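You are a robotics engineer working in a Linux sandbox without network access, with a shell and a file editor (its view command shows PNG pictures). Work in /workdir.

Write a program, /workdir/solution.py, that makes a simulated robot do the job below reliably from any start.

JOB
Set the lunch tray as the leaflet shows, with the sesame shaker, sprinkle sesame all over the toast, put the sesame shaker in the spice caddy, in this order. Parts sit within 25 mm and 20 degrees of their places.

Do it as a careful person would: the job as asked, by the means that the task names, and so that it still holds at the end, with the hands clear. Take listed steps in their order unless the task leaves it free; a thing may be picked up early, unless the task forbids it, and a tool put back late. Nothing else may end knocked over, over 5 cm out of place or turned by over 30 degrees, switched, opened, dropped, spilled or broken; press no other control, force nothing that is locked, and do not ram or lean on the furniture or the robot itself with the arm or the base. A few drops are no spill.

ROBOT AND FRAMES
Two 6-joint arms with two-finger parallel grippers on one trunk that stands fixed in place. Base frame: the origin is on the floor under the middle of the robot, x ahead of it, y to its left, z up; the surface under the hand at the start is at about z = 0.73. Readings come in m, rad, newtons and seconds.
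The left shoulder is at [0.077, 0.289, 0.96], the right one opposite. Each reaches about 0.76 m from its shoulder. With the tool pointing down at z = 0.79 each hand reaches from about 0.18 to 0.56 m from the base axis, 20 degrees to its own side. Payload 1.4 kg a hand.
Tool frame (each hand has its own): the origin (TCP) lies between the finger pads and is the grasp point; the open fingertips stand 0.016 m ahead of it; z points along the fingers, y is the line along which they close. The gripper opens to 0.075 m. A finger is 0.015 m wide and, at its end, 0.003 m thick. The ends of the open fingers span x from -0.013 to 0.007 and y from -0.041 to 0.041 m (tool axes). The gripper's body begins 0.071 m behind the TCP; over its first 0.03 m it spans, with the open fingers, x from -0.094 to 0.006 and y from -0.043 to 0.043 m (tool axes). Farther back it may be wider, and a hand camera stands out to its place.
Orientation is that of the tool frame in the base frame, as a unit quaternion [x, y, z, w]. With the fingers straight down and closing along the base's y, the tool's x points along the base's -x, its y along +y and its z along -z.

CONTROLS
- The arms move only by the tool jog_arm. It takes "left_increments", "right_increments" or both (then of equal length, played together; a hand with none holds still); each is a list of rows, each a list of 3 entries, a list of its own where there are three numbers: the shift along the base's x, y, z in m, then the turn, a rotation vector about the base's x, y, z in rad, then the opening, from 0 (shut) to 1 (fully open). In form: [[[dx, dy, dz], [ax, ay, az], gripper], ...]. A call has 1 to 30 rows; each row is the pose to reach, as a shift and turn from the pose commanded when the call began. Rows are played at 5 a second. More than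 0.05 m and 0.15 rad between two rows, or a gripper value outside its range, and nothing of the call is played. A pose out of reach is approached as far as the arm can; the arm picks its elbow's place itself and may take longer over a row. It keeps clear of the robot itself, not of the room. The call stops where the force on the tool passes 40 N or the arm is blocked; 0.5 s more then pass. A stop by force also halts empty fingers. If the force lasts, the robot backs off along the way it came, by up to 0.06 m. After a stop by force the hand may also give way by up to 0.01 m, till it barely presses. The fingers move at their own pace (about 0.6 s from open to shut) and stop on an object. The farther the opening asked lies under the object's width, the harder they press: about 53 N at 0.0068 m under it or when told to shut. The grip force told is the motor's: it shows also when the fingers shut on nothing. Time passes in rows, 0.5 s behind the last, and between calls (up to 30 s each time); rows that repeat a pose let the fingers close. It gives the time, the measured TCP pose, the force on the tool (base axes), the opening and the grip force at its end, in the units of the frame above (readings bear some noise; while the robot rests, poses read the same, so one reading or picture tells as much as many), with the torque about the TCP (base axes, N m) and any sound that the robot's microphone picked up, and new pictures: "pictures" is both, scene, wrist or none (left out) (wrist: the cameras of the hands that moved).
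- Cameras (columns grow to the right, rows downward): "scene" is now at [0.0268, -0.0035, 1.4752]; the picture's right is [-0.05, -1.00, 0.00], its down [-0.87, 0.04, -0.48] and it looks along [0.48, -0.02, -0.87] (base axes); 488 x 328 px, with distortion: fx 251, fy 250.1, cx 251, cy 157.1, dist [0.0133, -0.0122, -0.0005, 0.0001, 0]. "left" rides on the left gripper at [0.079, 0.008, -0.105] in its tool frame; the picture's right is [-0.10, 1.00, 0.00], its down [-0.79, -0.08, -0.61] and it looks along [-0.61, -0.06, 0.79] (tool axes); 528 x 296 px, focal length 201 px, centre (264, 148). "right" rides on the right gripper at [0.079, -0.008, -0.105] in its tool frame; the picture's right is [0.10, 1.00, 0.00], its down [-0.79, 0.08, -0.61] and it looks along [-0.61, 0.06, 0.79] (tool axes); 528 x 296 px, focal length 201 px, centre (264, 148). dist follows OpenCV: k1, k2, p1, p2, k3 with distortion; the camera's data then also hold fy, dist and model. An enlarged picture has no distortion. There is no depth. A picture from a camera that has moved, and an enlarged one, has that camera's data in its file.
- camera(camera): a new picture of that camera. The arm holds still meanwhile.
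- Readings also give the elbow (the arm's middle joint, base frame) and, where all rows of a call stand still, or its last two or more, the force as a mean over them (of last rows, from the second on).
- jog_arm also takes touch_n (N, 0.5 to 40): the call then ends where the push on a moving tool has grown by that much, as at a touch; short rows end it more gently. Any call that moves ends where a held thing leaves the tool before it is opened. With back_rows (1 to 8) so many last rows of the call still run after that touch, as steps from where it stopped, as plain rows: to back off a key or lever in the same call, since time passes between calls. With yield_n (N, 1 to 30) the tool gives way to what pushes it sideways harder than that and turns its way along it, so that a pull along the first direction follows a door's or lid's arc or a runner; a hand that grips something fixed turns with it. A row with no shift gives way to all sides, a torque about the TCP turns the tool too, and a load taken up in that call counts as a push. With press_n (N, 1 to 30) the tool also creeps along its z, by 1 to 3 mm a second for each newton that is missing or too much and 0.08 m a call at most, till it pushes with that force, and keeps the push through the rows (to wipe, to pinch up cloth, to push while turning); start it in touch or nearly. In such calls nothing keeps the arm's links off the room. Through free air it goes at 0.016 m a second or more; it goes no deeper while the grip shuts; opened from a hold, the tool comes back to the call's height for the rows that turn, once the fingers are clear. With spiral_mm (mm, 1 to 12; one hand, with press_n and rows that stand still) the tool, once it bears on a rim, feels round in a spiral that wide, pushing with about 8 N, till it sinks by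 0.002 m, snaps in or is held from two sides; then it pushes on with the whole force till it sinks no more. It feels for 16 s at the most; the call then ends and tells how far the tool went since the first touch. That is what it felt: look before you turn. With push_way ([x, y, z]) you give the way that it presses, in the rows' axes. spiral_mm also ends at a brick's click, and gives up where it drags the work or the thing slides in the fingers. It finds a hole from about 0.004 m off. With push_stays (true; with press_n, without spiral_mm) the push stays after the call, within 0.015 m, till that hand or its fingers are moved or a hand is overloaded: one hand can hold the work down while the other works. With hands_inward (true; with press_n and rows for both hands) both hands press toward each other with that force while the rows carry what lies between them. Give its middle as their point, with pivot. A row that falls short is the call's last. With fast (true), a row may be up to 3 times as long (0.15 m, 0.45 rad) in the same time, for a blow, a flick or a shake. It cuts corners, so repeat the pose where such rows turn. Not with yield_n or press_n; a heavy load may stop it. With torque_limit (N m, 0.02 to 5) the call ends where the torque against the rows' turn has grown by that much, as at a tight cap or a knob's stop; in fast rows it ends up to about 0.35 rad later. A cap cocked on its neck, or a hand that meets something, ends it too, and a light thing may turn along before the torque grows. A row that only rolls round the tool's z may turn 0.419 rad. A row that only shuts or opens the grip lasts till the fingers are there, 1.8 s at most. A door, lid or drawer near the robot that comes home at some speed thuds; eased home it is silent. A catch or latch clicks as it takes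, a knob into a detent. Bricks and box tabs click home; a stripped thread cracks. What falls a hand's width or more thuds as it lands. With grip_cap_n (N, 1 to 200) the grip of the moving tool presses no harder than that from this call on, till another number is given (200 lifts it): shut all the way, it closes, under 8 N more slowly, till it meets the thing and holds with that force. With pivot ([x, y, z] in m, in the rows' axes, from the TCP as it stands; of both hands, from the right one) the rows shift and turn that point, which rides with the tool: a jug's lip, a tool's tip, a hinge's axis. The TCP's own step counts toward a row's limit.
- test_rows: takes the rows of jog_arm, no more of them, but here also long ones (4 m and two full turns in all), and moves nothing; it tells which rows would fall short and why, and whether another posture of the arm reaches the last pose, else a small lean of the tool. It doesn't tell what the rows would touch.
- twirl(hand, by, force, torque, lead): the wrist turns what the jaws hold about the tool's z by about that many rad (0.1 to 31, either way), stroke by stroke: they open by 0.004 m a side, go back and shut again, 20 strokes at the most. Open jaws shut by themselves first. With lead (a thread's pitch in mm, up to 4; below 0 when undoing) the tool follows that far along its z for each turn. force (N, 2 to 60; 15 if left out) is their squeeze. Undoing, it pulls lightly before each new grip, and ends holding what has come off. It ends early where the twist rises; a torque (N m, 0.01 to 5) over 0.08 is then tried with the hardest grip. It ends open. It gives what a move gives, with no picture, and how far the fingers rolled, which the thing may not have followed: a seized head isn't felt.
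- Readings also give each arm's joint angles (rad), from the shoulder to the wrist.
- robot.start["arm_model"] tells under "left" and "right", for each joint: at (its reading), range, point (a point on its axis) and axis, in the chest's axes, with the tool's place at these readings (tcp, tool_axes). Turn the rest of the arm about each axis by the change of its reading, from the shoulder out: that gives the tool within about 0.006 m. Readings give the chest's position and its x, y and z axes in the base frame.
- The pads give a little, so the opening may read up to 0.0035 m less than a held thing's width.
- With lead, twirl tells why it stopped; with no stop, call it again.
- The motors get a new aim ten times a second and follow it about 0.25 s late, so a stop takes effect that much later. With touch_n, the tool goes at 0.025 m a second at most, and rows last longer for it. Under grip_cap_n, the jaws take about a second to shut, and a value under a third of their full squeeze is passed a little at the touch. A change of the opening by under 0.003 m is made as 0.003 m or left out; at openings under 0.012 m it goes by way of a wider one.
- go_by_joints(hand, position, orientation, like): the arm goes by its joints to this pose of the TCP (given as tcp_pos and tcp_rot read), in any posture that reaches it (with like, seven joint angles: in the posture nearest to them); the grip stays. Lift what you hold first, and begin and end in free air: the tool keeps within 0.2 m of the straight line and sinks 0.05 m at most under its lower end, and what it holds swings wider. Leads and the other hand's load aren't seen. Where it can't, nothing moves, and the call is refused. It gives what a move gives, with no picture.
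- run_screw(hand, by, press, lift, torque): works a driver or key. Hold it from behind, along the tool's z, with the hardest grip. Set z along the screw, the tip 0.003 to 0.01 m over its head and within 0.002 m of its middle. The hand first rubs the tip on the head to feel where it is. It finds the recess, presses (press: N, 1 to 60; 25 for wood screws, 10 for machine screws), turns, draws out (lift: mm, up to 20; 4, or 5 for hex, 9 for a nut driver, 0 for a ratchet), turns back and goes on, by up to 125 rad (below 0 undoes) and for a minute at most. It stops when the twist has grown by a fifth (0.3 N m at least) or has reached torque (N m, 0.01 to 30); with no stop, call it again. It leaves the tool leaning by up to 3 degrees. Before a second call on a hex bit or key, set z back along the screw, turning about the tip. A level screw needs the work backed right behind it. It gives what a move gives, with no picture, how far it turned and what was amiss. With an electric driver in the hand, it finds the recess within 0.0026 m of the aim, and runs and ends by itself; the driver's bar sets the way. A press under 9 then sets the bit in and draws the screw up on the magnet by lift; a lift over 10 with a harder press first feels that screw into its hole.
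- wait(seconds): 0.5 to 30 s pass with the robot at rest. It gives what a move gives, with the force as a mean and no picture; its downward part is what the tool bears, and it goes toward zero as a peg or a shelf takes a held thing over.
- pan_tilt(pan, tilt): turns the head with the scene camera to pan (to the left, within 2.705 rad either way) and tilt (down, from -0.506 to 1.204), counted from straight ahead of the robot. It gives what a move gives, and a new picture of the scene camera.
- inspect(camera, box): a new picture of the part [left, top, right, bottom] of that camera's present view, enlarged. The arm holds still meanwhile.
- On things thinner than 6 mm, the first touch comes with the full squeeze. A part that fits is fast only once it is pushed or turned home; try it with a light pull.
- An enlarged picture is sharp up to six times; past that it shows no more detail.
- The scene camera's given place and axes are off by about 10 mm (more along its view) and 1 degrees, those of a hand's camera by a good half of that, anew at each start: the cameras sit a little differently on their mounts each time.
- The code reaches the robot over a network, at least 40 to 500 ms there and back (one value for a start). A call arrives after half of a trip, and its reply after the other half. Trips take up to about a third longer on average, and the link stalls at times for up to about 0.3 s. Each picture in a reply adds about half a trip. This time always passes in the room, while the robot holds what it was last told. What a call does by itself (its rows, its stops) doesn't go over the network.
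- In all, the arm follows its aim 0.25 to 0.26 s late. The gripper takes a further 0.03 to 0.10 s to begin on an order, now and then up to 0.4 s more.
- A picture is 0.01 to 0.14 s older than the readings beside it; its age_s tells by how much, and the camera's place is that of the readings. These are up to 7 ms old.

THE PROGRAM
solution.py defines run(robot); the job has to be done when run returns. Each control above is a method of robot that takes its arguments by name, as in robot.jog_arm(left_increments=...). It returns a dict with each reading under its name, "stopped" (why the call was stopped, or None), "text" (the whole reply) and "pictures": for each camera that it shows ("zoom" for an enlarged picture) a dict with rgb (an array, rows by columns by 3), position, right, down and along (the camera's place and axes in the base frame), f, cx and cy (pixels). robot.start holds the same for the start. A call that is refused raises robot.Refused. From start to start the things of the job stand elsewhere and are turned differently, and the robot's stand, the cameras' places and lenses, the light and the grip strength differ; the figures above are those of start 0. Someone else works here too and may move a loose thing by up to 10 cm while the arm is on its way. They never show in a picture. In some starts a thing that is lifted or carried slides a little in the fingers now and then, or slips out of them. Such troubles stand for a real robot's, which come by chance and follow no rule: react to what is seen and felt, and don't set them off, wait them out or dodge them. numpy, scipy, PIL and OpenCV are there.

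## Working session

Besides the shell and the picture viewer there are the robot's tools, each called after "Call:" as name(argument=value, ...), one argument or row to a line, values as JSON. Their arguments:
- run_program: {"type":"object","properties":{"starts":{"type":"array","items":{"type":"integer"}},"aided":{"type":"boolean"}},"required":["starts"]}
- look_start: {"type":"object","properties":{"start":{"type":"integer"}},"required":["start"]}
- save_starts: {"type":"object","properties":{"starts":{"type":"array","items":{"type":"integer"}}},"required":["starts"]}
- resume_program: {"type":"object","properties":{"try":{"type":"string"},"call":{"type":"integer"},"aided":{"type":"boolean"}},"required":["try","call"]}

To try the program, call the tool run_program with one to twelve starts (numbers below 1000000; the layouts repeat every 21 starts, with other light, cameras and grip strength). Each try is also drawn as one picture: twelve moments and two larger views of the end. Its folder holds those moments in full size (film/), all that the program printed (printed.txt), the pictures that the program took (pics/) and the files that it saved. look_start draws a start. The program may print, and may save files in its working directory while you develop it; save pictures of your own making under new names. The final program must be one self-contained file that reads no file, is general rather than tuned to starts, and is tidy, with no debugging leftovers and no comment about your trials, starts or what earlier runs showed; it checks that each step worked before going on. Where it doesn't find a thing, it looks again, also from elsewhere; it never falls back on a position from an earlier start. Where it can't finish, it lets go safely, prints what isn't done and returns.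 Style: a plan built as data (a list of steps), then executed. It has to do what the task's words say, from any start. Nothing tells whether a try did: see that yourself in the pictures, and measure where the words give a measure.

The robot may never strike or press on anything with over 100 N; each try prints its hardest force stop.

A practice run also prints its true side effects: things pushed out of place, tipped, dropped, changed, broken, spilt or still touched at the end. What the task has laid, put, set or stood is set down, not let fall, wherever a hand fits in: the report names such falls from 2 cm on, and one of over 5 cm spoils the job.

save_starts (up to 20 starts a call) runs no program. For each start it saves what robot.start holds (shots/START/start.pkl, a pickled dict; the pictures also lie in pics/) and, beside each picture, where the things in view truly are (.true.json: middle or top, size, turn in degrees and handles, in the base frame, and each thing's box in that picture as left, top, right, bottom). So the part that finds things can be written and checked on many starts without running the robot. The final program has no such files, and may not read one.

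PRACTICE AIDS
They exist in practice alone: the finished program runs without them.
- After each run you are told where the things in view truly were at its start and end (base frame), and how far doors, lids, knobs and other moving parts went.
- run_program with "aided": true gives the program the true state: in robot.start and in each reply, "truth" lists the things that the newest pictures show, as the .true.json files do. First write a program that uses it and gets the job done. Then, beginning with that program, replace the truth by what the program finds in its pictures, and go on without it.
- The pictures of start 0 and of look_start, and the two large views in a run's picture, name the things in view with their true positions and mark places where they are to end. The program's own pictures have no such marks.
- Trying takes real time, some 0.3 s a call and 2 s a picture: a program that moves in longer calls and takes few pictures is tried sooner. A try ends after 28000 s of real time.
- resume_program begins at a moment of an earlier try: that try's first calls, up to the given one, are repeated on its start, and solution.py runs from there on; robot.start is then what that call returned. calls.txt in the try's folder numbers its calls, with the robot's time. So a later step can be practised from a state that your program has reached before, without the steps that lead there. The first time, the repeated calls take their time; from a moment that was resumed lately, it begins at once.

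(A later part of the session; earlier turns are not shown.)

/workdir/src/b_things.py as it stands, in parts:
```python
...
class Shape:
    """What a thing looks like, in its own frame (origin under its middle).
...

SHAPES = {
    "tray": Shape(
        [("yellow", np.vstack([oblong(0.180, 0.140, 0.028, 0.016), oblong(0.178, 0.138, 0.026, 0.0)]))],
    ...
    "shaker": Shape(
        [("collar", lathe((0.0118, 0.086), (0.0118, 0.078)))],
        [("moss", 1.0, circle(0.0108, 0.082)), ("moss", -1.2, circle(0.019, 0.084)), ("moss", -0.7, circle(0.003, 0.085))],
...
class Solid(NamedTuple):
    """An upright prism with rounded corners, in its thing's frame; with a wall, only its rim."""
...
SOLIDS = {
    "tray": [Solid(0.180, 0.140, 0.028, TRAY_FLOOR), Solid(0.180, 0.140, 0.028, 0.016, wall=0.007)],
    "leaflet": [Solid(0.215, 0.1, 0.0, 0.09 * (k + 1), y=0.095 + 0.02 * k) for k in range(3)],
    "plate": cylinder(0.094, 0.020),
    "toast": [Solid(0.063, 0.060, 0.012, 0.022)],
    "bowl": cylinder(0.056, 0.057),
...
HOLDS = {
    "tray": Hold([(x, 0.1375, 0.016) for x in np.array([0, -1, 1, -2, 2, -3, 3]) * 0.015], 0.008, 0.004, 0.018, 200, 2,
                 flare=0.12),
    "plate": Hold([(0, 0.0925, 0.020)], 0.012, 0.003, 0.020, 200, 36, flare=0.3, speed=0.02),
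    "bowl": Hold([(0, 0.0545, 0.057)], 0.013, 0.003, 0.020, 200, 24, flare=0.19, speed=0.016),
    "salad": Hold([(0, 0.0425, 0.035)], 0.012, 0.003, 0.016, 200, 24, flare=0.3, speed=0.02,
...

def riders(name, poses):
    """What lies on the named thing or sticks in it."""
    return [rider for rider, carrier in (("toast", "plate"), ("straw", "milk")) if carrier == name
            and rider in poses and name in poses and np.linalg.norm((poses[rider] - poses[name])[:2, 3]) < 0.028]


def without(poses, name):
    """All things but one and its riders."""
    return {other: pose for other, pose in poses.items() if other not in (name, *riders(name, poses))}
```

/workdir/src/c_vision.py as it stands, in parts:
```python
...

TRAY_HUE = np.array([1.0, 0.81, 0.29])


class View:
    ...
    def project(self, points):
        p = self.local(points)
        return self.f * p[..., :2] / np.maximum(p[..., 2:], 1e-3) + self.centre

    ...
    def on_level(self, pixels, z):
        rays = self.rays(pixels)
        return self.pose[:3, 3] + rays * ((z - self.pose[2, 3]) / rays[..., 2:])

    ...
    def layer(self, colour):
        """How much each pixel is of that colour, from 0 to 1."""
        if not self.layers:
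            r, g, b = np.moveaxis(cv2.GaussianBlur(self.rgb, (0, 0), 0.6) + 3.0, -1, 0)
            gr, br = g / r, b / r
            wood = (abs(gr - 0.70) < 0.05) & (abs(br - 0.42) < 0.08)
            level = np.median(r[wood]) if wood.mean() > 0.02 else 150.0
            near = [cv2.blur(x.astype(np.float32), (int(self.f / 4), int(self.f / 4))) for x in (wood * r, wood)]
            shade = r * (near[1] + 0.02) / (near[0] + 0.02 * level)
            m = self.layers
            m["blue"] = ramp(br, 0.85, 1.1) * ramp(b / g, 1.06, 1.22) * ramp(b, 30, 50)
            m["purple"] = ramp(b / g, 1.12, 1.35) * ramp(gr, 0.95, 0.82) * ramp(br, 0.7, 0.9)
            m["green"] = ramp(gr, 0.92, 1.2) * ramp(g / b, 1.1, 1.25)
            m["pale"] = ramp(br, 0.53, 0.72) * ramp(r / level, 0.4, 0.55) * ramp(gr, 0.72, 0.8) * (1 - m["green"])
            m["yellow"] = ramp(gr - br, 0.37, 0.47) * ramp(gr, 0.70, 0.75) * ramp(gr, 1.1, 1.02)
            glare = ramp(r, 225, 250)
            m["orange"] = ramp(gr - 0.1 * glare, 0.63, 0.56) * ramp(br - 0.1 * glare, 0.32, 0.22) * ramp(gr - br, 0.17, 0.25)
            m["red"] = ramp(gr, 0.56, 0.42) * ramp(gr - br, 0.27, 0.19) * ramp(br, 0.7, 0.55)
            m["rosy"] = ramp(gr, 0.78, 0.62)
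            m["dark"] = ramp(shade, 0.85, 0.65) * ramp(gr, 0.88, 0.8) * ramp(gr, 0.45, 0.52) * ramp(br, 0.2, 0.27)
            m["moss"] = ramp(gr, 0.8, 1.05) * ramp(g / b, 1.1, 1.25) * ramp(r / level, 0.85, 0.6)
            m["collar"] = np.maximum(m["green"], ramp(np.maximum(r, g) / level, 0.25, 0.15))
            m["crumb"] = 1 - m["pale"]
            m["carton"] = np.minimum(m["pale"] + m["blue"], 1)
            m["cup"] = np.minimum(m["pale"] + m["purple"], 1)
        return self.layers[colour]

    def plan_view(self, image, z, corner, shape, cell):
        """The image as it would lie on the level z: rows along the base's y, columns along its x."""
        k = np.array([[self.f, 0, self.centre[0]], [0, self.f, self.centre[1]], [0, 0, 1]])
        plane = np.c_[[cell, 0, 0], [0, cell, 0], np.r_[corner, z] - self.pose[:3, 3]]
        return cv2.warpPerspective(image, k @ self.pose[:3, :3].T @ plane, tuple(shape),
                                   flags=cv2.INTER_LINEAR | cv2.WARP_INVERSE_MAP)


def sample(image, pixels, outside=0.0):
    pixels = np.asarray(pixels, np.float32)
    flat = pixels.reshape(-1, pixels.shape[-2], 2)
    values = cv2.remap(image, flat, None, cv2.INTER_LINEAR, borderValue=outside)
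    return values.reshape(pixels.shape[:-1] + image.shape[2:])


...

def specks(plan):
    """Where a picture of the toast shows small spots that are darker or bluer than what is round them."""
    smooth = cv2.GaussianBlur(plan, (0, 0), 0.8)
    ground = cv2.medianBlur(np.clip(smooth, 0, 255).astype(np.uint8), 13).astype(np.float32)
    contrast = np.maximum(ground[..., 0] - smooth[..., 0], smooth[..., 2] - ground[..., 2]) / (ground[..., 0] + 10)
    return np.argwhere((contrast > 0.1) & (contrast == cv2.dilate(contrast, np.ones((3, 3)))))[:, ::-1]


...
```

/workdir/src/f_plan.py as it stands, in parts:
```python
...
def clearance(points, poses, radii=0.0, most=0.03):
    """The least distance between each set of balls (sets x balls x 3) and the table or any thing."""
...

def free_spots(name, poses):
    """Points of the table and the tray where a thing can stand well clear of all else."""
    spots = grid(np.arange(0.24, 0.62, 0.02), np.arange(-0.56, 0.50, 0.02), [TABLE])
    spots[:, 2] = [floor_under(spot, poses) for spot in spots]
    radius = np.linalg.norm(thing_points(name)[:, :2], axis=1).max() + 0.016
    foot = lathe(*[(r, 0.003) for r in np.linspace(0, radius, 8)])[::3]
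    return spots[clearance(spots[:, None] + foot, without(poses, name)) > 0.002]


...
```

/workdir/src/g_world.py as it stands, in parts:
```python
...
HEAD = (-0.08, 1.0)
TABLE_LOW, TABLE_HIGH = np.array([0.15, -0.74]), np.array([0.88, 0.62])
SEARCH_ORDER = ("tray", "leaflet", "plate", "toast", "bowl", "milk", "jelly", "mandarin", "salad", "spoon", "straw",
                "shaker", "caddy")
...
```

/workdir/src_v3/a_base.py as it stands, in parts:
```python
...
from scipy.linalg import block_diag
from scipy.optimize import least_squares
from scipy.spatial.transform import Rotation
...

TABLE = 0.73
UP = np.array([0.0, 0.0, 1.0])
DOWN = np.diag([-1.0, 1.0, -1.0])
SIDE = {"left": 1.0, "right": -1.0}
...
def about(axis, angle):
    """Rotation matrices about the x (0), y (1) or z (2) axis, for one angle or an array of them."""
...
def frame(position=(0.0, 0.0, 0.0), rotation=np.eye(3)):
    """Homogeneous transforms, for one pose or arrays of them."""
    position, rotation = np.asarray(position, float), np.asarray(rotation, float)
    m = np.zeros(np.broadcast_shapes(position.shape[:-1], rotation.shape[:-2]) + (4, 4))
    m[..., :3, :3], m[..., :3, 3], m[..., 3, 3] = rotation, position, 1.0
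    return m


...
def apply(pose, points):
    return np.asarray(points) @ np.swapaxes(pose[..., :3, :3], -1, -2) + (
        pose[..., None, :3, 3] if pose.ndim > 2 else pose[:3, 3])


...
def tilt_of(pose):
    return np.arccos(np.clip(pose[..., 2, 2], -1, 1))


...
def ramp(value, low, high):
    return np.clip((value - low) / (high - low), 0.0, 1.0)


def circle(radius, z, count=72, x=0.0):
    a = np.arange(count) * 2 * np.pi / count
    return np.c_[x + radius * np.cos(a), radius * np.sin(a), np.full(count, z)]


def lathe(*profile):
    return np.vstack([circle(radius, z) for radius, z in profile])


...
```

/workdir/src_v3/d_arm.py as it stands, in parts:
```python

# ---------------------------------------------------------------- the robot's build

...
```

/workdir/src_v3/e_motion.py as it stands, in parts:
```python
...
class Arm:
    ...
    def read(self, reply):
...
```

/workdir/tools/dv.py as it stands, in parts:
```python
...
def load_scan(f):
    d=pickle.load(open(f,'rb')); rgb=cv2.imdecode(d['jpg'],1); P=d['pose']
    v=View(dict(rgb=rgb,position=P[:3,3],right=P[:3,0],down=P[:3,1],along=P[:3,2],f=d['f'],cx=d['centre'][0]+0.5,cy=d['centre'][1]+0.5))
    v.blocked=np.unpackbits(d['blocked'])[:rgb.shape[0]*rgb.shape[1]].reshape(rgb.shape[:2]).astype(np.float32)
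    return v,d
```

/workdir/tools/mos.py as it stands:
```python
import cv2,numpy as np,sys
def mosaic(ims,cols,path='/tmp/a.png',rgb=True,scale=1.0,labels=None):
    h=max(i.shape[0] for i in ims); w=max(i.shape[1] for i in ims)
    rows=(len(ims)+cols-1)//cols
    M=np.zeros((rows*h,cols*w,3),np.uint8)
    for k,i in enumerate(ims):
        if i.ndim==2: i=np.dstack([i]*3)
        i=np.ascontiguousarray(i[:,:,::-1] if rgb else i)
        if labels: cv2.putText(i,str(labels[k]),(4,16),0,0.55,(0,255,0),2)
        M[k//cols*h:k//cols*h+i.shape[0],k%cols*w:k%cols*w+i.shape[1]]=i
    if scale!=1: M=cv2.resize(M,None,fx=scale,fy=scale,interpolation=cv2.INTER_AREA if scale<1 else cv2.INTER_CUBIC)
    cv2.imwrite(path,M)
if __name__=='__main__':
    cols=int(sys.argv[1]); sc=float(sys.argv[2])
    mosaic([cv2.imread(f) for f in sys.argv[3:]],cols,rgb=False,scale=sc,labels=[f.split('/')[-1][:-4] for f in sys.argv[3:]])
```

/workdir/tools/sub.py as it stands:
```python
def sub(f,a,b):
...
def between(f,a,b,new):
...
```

View /tmp/a.png

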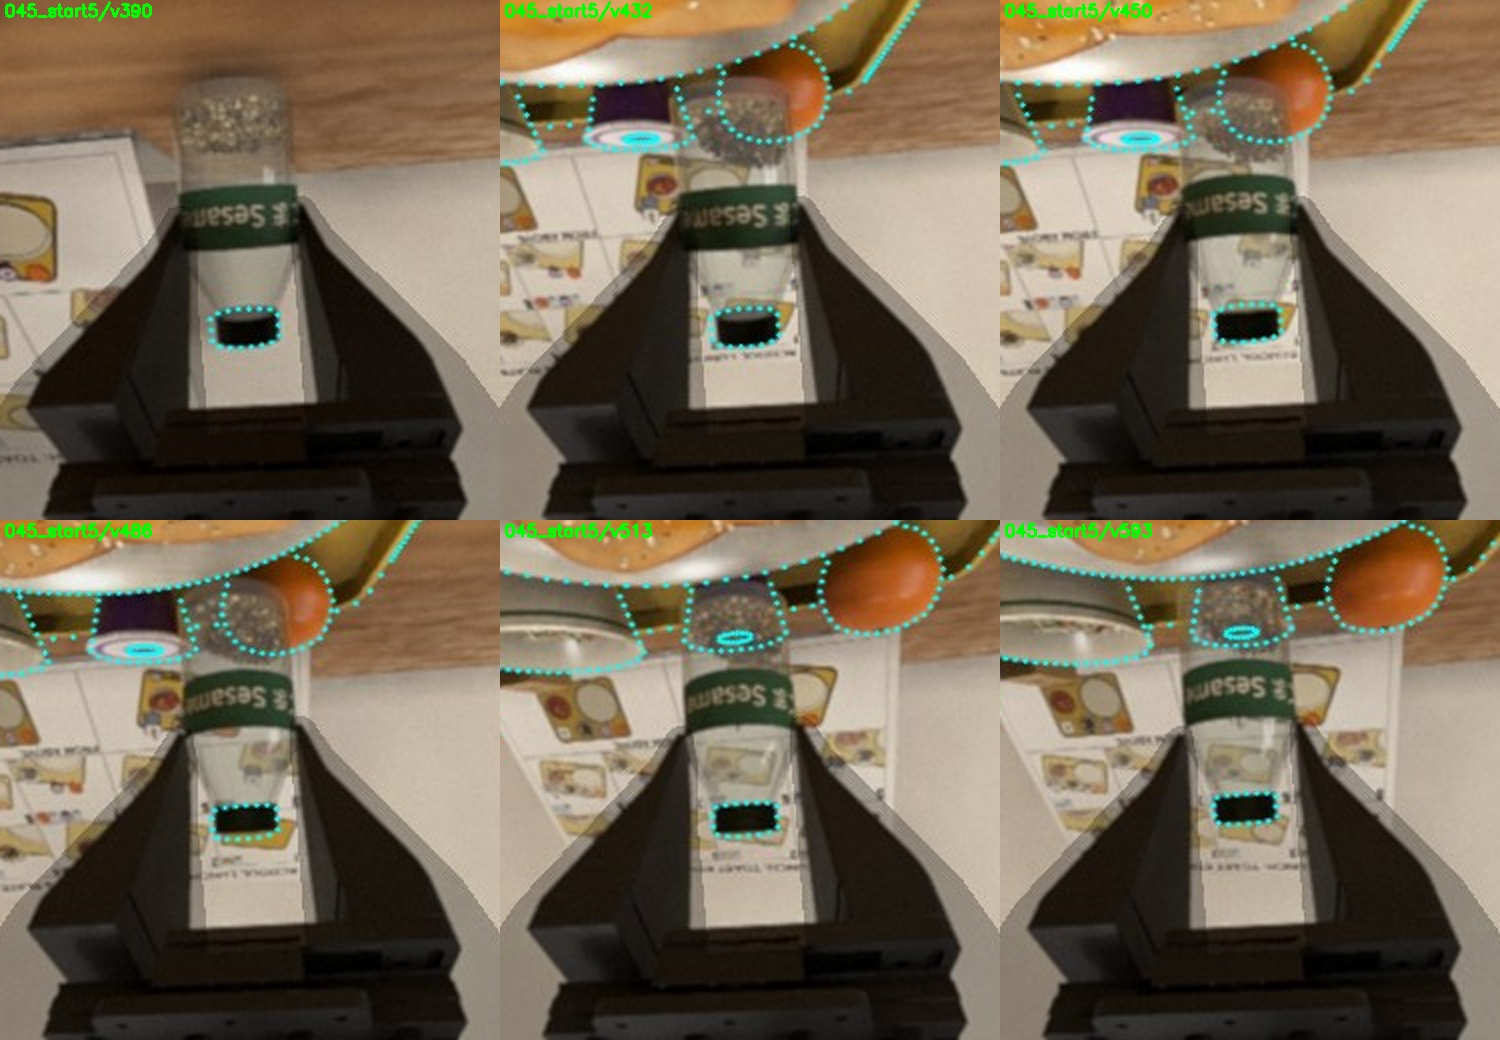

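```bash
cd /workdir; cp -r src src_v4; cat tools/sub.py; cat > /tmp/ed.py <<'E'
exec(open('/workdir/tools/sub.py').read())
# things
sub('a_base.py','from scipy.optimize import least_squares','from scipy.optimize import differential_evolution, least_squares')
sub('b_things.py','''SHAPES = {
    "tray"''','''BOTTLE = lathe((0.021, 0.0), (0.021, 0.053), (0.0118, 0.078), (0.0118, 0.086))
COLLAR = lathe((0.0118, 0.078), (0.0118, 0.086))

SHAPES = {
    "tray"''')
sub('b_things.py','[("collar", lathe((0.0118, 0.086), (0.0118, 0.078)))],','[("collar", COLLAR)],')
sub('b_things.py','''def riders(name, poses):''','''class Fall(NamedTuple):
    """A tall thing that may topple. Lying, it is handled as a thing of its own, whose x runs to the top."""
    radius: float
    length: float
    looks: list  # (colour, weight, points whose convex hull is filled with that colour)
    grips: list  # where it may be taken, from its foot

    @property
    def lying(self):
        return frame([-self.length / 2, 0, self.radius], about(1, np.pi / 2))


FALLS = {
    "shaker": Fall(0.021, 0.086, [("glass", 1.0, BOTTLE), ("moss", 2.0, COLLAR)], [0.050, 0.038, 0.026, 0.014]),
}


def fallen(name):
    return "fallen " + name


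def describe_fallen(name, fall):
    half, radius, hold = fall.length / 2, fall.radius, HOLDS[name]
    SHAPES[fallen(name)] = Shape([(colour, apply(fall.lying, points)) for colour, _, points in fall.looks], [],
                                 2 * np.pi, hides=False)
    SOLIDS[fallen(name)] = [Solid(half, radius, radius / 3, 2 * radius)]
    HOLDS[fallen(name)] = hold._replace(
        points=[(x - half, 0, radius * height) for x in fall.grips for height in (1.0, 1.3)],
        opening=hold.width + 0.014, spins=1, leans=(0.0, 0.3, -0.3), sag=0.05)


for item in FALLS.items():
    describe_fallen(*item)


def riders(name, poses):''')
# vision
sub('c_vision.py','''            m["crumb"] =''','''            m["glass"] = ramp(br + 1.2 * gr, 1.44, 1.64) * ramp(r, 250, 220)
            m["crumb"] =''')
sub('c_vision.py','''# ---------------------------------------------------------------- the robot's build''','''# ---------------------------------------------------------------- things that have fallen

def evidence(view, name, poses):
    """For each of a thing's looks, how much each pixel tells for it or against it; known things tell nothing."""
    def masks(names, margin):
        return [view.mask(apply(poses[other], SHAPES[other].points), margin) for other in names if other in poses]

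    margin = int(view.f / 250) + 1
    known = np.max([view.blocked, *masks(set(SHAPES) - {"tray", "caddy", "plate", "toast"}, margin)], 0)
    china = np.clip(sum(masks(["plate"], margin)) - sum(masks(["toast"], 0)), 0, 1)
    return [weight * (2 * view.layer(colour) - 1) * (1 - known) * (1 - china * (colour == "glass"))
            for colour, weight, _ in FALLS[name].looks]


def likely_points(view, name, poses):
    """The points of the table where a view shows most of a thing's colour, and little of it round about."""
    size = view.f * FALLS[name].length / np.linalg.norm(view.pose[:3, 3] - view.on_level(view.centre, TABLE))
    shown = np.maximum(evidence(view, name, poses), 0).sum(0)
    blobs = cv2.GaussianBlur(shown, (0, 0), size / 4) - cv2.GaussianBlur(shown, (0, 0), size / 2)
    peaks = np.argwhere(blobs == cv2.dilate(blobs, np.ones((int(size), int(size)))))
    points = view.on_level(peaks[np.argsort(-blobs[tuple(peaks.T)]), ::-1], TABLE + FALLS[name].radius)
    return [point for point in points if np.all((point[:2] > TABLE_LOW - 0.05) & (point[:2] < TABLE_HIGH))][:4]


def best_pose(views, name, point, poses):
    """How well a thing near a point matches some views, about 1 at best, and in which pose, lying or not."""
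    fall = FALLS[name]
    sights = [(view, image * (np.linalg.norm(point - view.pose[:3, 3]) / view.f) ** 2, points[::4])
              for view in views for image, (_, _, points) in zip(evidence(view, name, poses), fall.looks)]

    def pose_of(x):
        rotation = about(2, x[3]) @ about(1, x[4])
        height = TABLE + x[2] + fall.radius * np.sin(x[4]) + fall.length / 2 * abs(np.cos(x[4]))
        return frame(np.r_[point[:2] + x[:2], height] - rotation[:, 2] * fall.length / 2, rotation)

    def misfit(x):
        pose, area = pose_of(x), 0.0
        for view, image, points in sights:
            hull = cv2.convexHull(np.round(view.project(apply(pose, points))).astype(np.int32))
            (u0, v0), (u1, v1) = np.clip([hull.min((0, 1)), hull.max((0, 1)) + 1], 0, view.size)
            if u1 > u0 and v1 > v0:
                mask = cv2.fillConvexPoly(np.zeros((v1 - v0, u1 - u0), np.float32), hull - [u0, v0], 1)
                area += np.sum(image[v0:v1, u0:u1] * mask)
        return x[2] - area / (2 * fall.radius * fall.length * len(views))

    bounds = [(-0.05, 0.05), (-0.05, 0.05), (0.0, 0.04), (-4.0, 4.0), (0.0, 2.2)]
    result = differential_evolution(misfit, bounds, "rand1bin", 120, 12, 0.003, recombination=0.9, seed=0, polish=False)
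    return -result.fun, pose_of(result.x)


# ---------------------------------------------------------------- the robot's build''')
sub('g_world.py','''TABLE_LOW, TABLE_HIGH = np.array([0.15, -0.74]), np.array([0.88, 0.62])
''','')
sub('a_base.py','''TABLE = 0.73
''','''TABLE = 0.73
TABLE_LOW, TABLE_HIGH = np.array([0.15, -0.74]), np.array([0.88, 0.62])
''')
E
python3 /tmp/ed.py; cat > /tmp/ly.py <<'E'
exec(open('/workdir/tools/dv.py').read())
ims=[]
for f in ['045_start8/s408','045_start5/s607','040_start1/s456','045_start5/s379','045_start8/s363','045_start5/s010']:
    v,d=load_scan(f'runs/{f}.pkl'); n='sesame shaker'; t=d['truth'][n]; P={k:x for k,x in d['poses'].items() if k!='shaker'}
    t0=time.time(); res=[best_pose([v],'shaker',p,P) for p in likely_points(v,'shaker',P)]
    sc,pose=max(res,key=lambda r:r[0]); print(f,[round(r[0],2) for r in res],apply(pose,[0,0,0.043]),'tilt %.0f'%np.degrees(tilt_of(pose)),t['centre'],t['tilt'],'%.1fs'%(time.time()-t0))
    u=v.project(np.array(t['centre'])); im=cv2.resize(cv2.getRectSubPix(np.clip(v.rgb,0,255).astype(np.uint8),(160,140),tuple(u)),None,fx=3,fy=3,interpolation=cv2.INTER_CUBIC)
    for _,_,pts in FALLS['shaker'].looks:
        h=cv2.convexHull(np.int32((v.project(apply(pose,pts))-u+[80,70])*3)); cv2.polylines(im,[h],True,(0,255,255),1)
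    ims.append(im)
mosaic(ims,3)
E
python3 /tmp/ly.py
```

```text
def sub(f,a,b):
    f=f if f[0]=='/' else '/workdir/'+f; s=open(f).read(); assert s.count(a)>=1,(f,a); open(f,'w').write(s.replace(a,b))
def between(f,a,b,new):
    f=f if f[0]=='/' else '/workdir/'+f; s=open(f).read(); i=s.index(a); j=s.index(b,i+1) if b else len(s); open(f,'w').write(s[:i]+new+s[j:])Traceback (most recent call last):
  File "/tmp/ed.py", line 3, in <module>
    sub('a_base.py','from scipy.optimize import least_squares','from scipy.optimize import differential_evolution, least_squares')
    ~~~^^^^^^^^^^^^^^^^^^^^^^^^^^^^^^^^^^^^^^^^^^^^^^^^^^^^^^^^^^^^^^^^^^^^^^^^^^^^^^^^^^^^^^^^^^^^^^^^^^^^^^^^^^^^^^^^^^^^^^^^^^^
  File "<string>", line 2, in sub
FileNotFoundError: [Errno 2] No such file or directory: '/workdir/a_base.py'
Traceback (most recent call last):
  File "/tmp/ly.py", line 5, in <module>
    t0=time.time(); res=[best_pose([v],'shaker',p,P) for p in likely_points(v,'shaker',P)]
                                                              ^^^^^^^^^^^^^
NameError: name 'likely_points' is not defined
```

View /tmp/a.png

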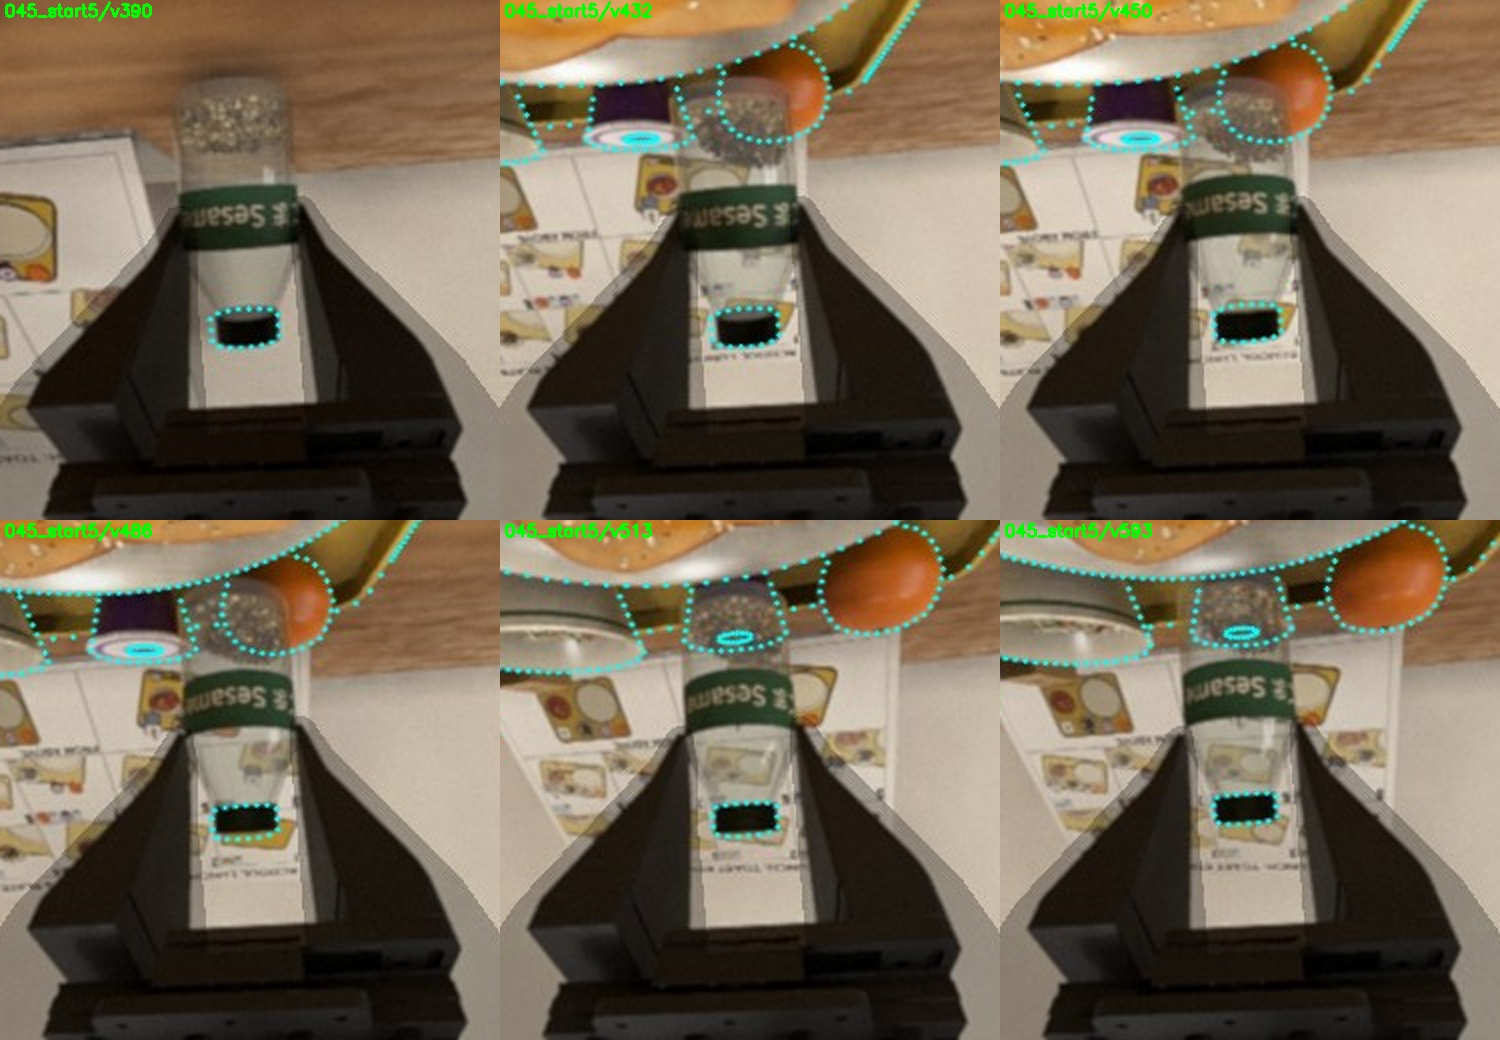

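```bash
cd /workdir; sed -i "s#else '/workdir/'+f;#else '/workdir/'+('' if '/' in f else 'src/')+f;#" tools/sub.py; python3 /tmp/ed.py && python3 /tmp/ly.py
```

```text
Traceback (most recent call last):
  File "/tmp/ed.py", line 50, in <module>
    sub('c_vision.py','''# ---------------------------------------------------------------- the robot's build''','''# ---------------------------------------------------------------- things that have fallen
    ~~~^^^^^^^^^^^^^^^^^^^^^^^^^^^^^^^^^^^^^^^^^^^^^^^^^^^^^^^^^^^^^^^^^^^^^^^^^^^^^^^^^^^^^^^^^^^^^^^^^^^^^^^^^^^^^^^^^^^^^^^^^^^^^^^^^^^^^^^^^^^^^^^^^^^^^^^^^^^^^^^^^^^^^^^^^^^^^^^^^^^^^^^^^^^^^^^^^^^^^^^
  File "<string>", line 2, in sub
AssertionError: ('/workdir/src/c_vision.py', "# ---------------------------------------------------------------- the robot's build")
```

```bash
cd /workdir; rm -r src; cp -r src_v4 src; python3 - <<'E'
s=open('/tmp/ed.py').read()
s=s.replace("""sub('c_vision.py','''# ---------------------------------------------------------------- the robot's build''','''# ----""","""open('/workdir/src/c_vision.py','a').write('''

# ----""").replace("""

# ---------------------------------------------------------------- the robot's build''')""","''')")
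open('/tmp/ed.py','w').write(s)
E
python3 /tmp/ed.py && python3 /tmp/ly.py
```

```text
Traceback (most recent call last):
  File "/tmp/ly.py", line 5, in <module>
    t0=time.time(); res=[best_pose([v],'shaker',p,P) for p in likely_points(v,'shaker',P)]
                         ~~~~~~~~~^^^^^^^^^^^^^^^^^^
  File "/workdir/src/c_vision.py", line 317, in best_pose
    result = differential_evolution(misfit, bounds, "rand1bin", 120, 12, 0.003, recombination=0.9, seed=0, polish=False)
ValueError: Please select a valid mutation strategy
```

```bash
cd /workdir; python3 - <<'E'
exec(open('/workdir/tools/sub.py').read())
sub('c_vision.py','''differential_evolution(misfit, bounds, "rand1bin", 120, 12, 0.003, recombination=0.9, seed=0, polish=False)''','''differential_evolution(misfit, bounds, strategy="rand1bin", maxiter=150, popsize=12, tol=0.005,
                                    mutation=(0.3, 0.8), recombination=0.9, seed=0, polish=False)''')
E
python3 /tmp/ly.py
```

```text
045_start8/s408 [np.float64(1.22), np.float64(1.02), np.float64(1.27), np.float64(0.81)] [ 0.141 -0.545  0.812] tilt 41 [0.342, 0.4, 0.751] 90 2.6s
045_start5/s607 [np.float64(1.4), np.float64(2.13), np.float64(0.42), np.float64(1.02)] [ 0.253 -0.644  0.811] tilt 125 [0.344, -0.003, 0.759] 111 3.9s
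040_start1/s456 [np.float64(0.43), np.float64(2.41), np.float64(1.81), np.float64(2.03)] [ 0.217 -0.641  0.809] tilt 119 [0.389, 0.157, 0.774] 64 3.1s
045_start5/s379 [np.float64(0.68), np.float64(1.4), np.float64(2.09), np.float64(1.02)] [ 0.26  -0.64   0.811] tilt 126 [0.518, 0.268, 0.773] 0 3.9s
045_start8/s363 [np.float64(0.55), np.float64(1.27), np.float64(1.03), np.float64(0.81)] [ 0.143 -0.557  0.798] tilt 39 [0.521, 0.218, 0.773] 0 3.2s
045_start5/s010 [np.float64(0.68), np.float64(1.4), np.float64(2.15), np.float64(1.02)] [ 0.237 -0.647  0.816] tilt 41 [0.518, 0.268, 0.773] 0 3.1s
```

View /tmp/a.png

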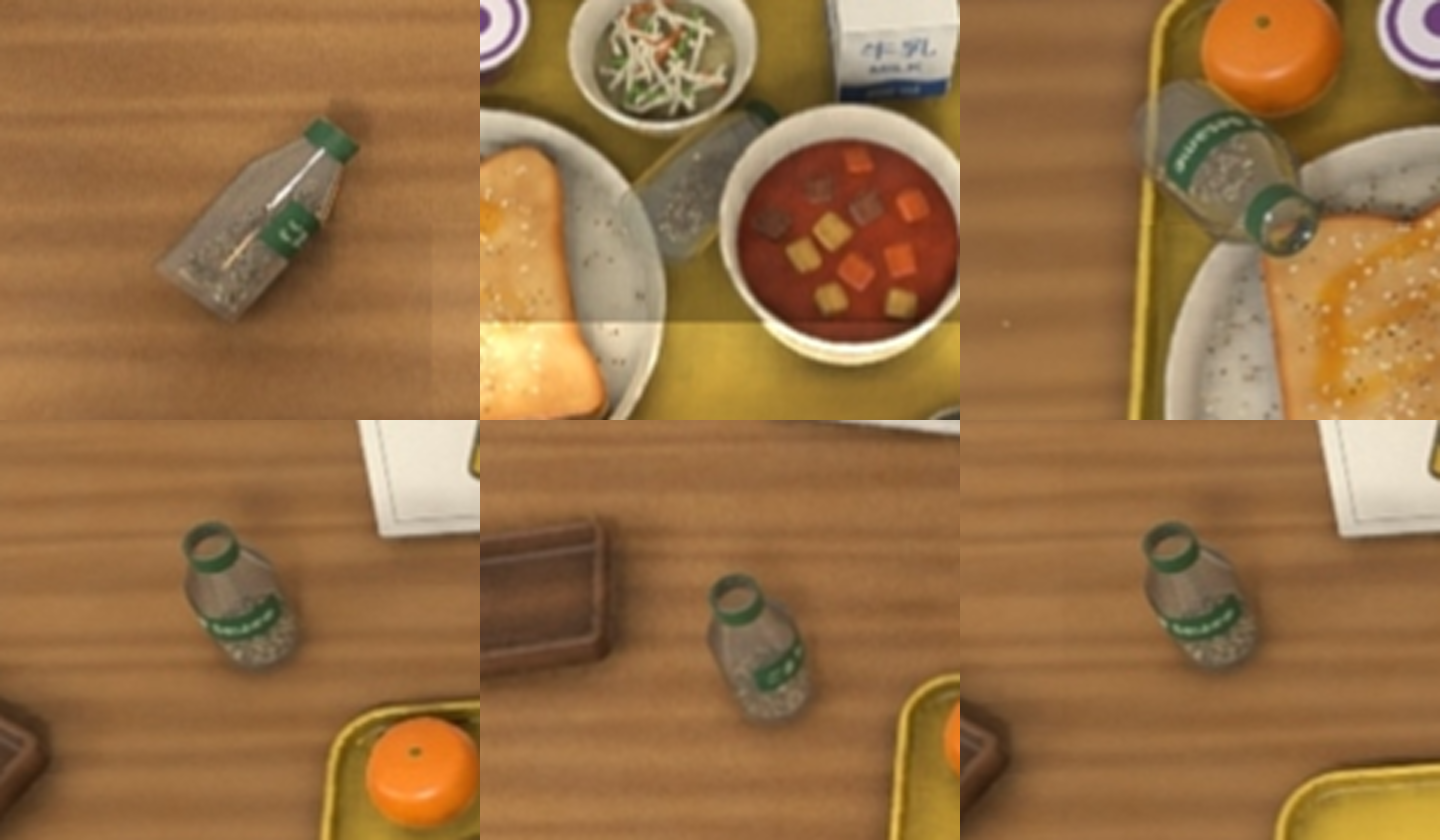

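```bash
cd /workdir; cat > /tmp/ly2.py <<'E'
exec(open('/workdir/tools/dv.py').read())
ims=[]
for f in ['045_start8/s408','045_start5/s607','040_start1/s456']:
    v,d=load_scan(f'runs/{f}.pkl'); P={k:x for k,x in d['poses'].items() if k!='shaker'}
    e=evidence(v,'shaker',P); im=np.clip(v.rgb,0,255).astype(np.uint8)
    cv2.polylines(im,[np.int32(v.project(np.array([[.15,-.74,.73],[.88,-.74,.73],[.88,.62,.73],[.15,.62,.73]])))],True,(255,0,255),2)
    ims+= [im,np.uint8(np.dstack([e[0]*127+127,e[1]*63+127,e[0]*127+127]))]
mosaic(ims,2,scale=0.5)
E
python3 /tmp/ly2.py
```

```text
(no output)
```

View /tmp/a.png

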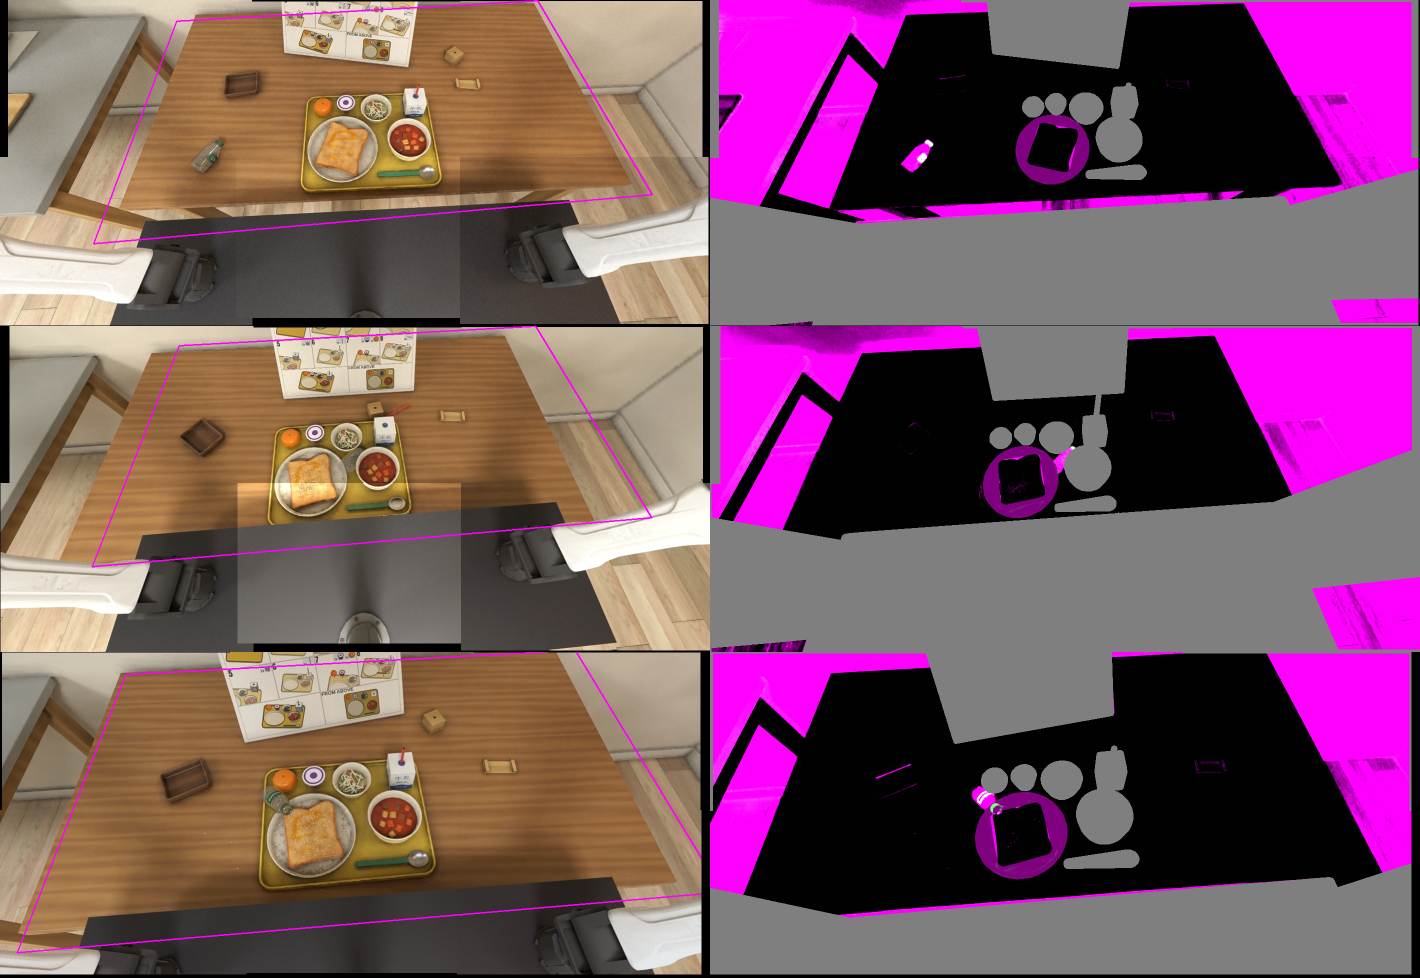

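```bash
cd /workdir; cat > /tmp/ed.py <<'E'
exec(open('/workdir/tools/sub.py').read())
sub('c_vision.py','''def specks(plan):''','''def table_top(view):
    """The corners of as much of the table as a view shows."""
    bare = np.uint8((view.layer("glass") < 0.05) & (view.blocked == 0))
    bare = cv2.morphologyEx(bare, cv2.MORPH_OPEN, np.ones((int(view.f / 20),) * 2))
    edges, _ = cv2.findContours(bare, cv2.RETR_EXTERNAL, cv2.CHAIN_APPROX_SIMPLE)
    return view.on_level(cv2.convexHull(max(edges, key=cv2.contourArea))[:, 0], TABLE)


def specks(plan):''')
E
python3 /tmp/ed.py; cat > /tmp/ly2.py <<'E'
exec(open('/workdir/tools/dv.py').read())
ims=[]
for r in sorted(glob.glob('runs/04[05]_start*'))+sorted(glob.glob('runs/03[05-9]_start*')):
    fs=sorted(glob.glob(r+'/s*.pkl'))
    if not fs: continue
    v,d=load_scan(fs[0]); im=np.clip(v.rgb,0,255).astype(np.uint8); top=table_top(v)
    cv2.polylines(im,[np.int32(v.project(top))],True,(255,0,255),4); ims.append(im); print(r,top.min(0)[:2],top.max(0)[:2])
mosaic(ims[:12],3,scale=0.33)
E
python3 /tmp/ly2.py; ls shots/133 shots/133/pics
```

```text
runs/040_start1 [ 0.193 -0.675] [0.89  0.656]
runs/040_start2 [ 0.192 -0.745] [0.887 0.572]
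runs/040_start3 [ 0.205 -0.621] [0.928 0.699]
runs/040_start4 [ 0.222 -0.683] [0.952 0.641]
runs/045_start0 [ 0.195 -0.659] [0.883 0.652]
runs/045_start10 [ 0.206 -0.618] [0.921 0.698]
runs/045_start5 [ 0.192 -0.599] [0.844 0.731]
runs/045_start6 [ 0.223 -0.603] [0.961 0.717]
runs/045_start7 [ 0.195 -0.647] [0.863 0.673]
runs/045_start8 [ 0.195 -0.718] [0.907 0.593]
runs/036_start0 [ 0.195 -0.666] [0.886 0.647]
runs/037_start0 [ 0.195 -0.666] [0.885 0.647]
runs/038_start0 [ 0.195 -0.666] [0.886 0.647]
runs/039_start0 [ 0.195 -0.666] [0.886 0.647]
shots/133:
pics
start.pkl

shots/133/pics:
000_left.json
000_left.png
000_left.true.json
000_right.json
000_right.png
000_right.true.json
000_scene.json
000_scene.png
000_scene.true.json
```

View /tmp/a.png

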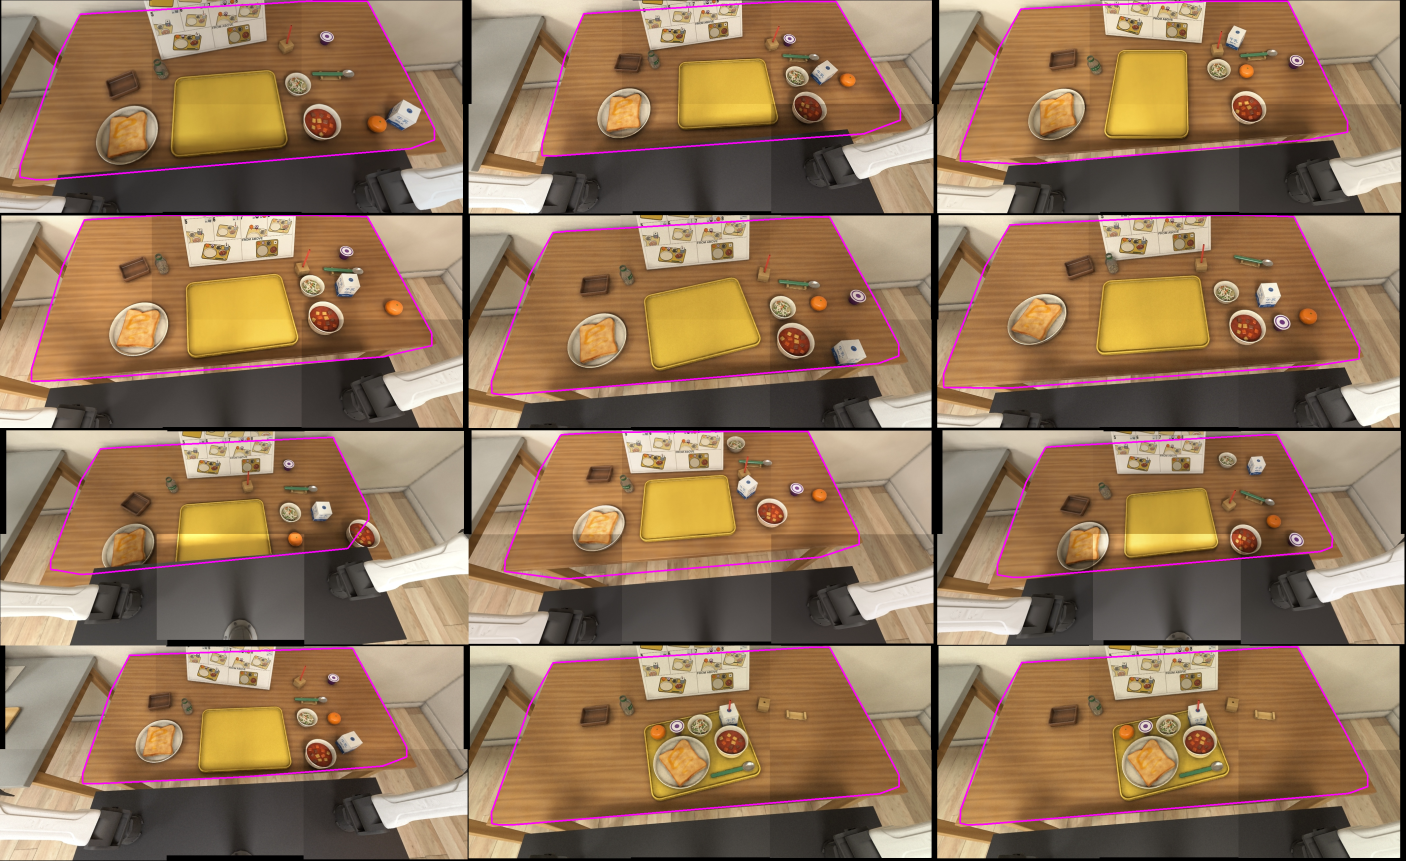

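```bash
cd /workdir; cat > /tmp/ed.py <<'E'
exec(open('/workdir/tools/sub.py').read())
between('c_vision.py','def table_top(view):','def specks','''def table_top(view):
    """A map of as much of the table as a view shows: rows along the base's y, columns along its x."""
    bare = np.uint8((view.layer("glass") < 0.05) & (view.blocked == 0))
    bare = cv2.morphologyEx(bare, cv2.MORPH_OPEN, np.ones((int(view.f / 20),) * 2))
    edges, _ = cv2.findContours(bare, cv2.RETR_EXTERNAL, cv2.CHAIN_APPROX_SIMPLE)
    top = cv2.fillPoly(np.zeros_like(view.blocked), [max(edges, key=cv2.contourArea)], 1)
    return view.plan_view(top, TABLE, TABLE_LOW, ((TABLE_HIGH - TABLE_LOW) / MAP_CELL).astype(int), MAP_CELL)


def on_table(top, points):
    return sample(top, (points[..., :2] - TABLE_LOW) / MAP_CELL) > 0.5


''')
sub('c_vision.py','''TRAY_HUE = np.array([1.0, 0.81, 0.29])
''','''TRAY_HUE = np.array([1.0, 0.81, 0.29])
MAP_CELL = 0.005
''')
between('c_vision.py','def evidence(view','    margin = int(view.f / 250)','''def evidence(view, name, poses, top):
    """For each of a thing's looks, how much each pixel tells for it or against it; known things tell nothing."""
    def masks(names, margin):
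        return [view.mask(apply(poses[other], SHAPES[other].points), margin) for other in names if other in poses]

    beyond = ~on_table(top, view.on_level(np.indices(view.size).T, TABLE))
''')
sub('c_vision.py','np.max([view.blocked, *masks(','np.max([view.blocked, beyond, *masks(')
sub('c_vision.py','def likely_points(view, name, poses):','def likely_points(view, name, poses, top):')
sub('c_vision.py','def best_pose(views, name, point, poses):','def best_pose(views, name, point, poses, top):')
sub('c_vision.py','evidence(view, name, poses)','evidence(view, name, poses, top)')
sub('c_vision.py','''    points = view.on_level(peaks[np.argsort(-blobs[tuple(peaks.T)]), ::-1], TABLE + FALLS[name].radius)
    return [point for point in points if np.all((point[:2] > TABLE_LOW - 0.05) & (point[:2] < TABLE_HIGH))][:4]''','''    return view.on_level(peaks[np.argsort(-blobs[tuple(peaks.T)])[:3], ::-1], TABLE + FALLS[name].radius)''')
sub('f_plan.py','''def free_spots(name, poses):''','''def free_spots(name, poses, top):''')
sub('f_plan.py','''    return spots[clearance(spots[:, None] + foot, without(poses, name)) > 0.002]''','''    inland = on_table(top, spots[:, None] + circle(radius + 0.012, 0.0, 12)).all(1)
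    return spots[inland & (clearance(spots[:, None] + foot, without(poses, name)) > 0.002)]''')
sub('/tmp/ly.py',"    t0=time.time(); res=[best_pose([v],'shaker',p,P) for p in likely_points(v,'shaker',P)]","    top=np.max([table_top(load_scan(x)[0]) for x in sorted(glob.glob('runs/'+f.split('/')[0]+'/s*.pkl'))[:6]],0)\n    t0=time.time(); res=[best_pose([v],'shaker',p,P,top) for p in likely_points(v,'shaker',P,top)]")
sub('/tmp/ly.py',"round(r[0],2)","round(float(r[0]),2)")
E
python3 /tmp/ed.py; python3 /tmp/ly.py
```

```text
045_start8/s408 [1.22, -0.11, -0.0] [0.34  0.387 0.751] tilt 90 [0.342, 0.4, 0.751] 90 3.4s
045_start5/s607 [0.42, -0.0, 0.01] [0.358 0.003 0.758] tilt 80 [0.344, -0.003, 0.759] 111 3.0s
040_start1/s456 [0.44, 0.19, -0.9] [0.417 0.15  0.779] tilt 22 [0.389, 0.157, 0.774] 64 3.1s
045_start5/s379 [0.68, -0.0, -0.09] [0.535 0.27  0.772] tilt 56 [0.518, 0.268, 0.773] 0 3.1s
045_start8/s363 [0.55, -0.14, -0.02] [0.503 0.193 0.775] tilt 48 [0.521, 0.218, 0.773] 0 3.4s
045_start5/s010 [0.68, 0.04, 0.01] [0.533 0.268 0.774] tilt 53 [0.518, 0.268, 0.773] 0 3.4s
```

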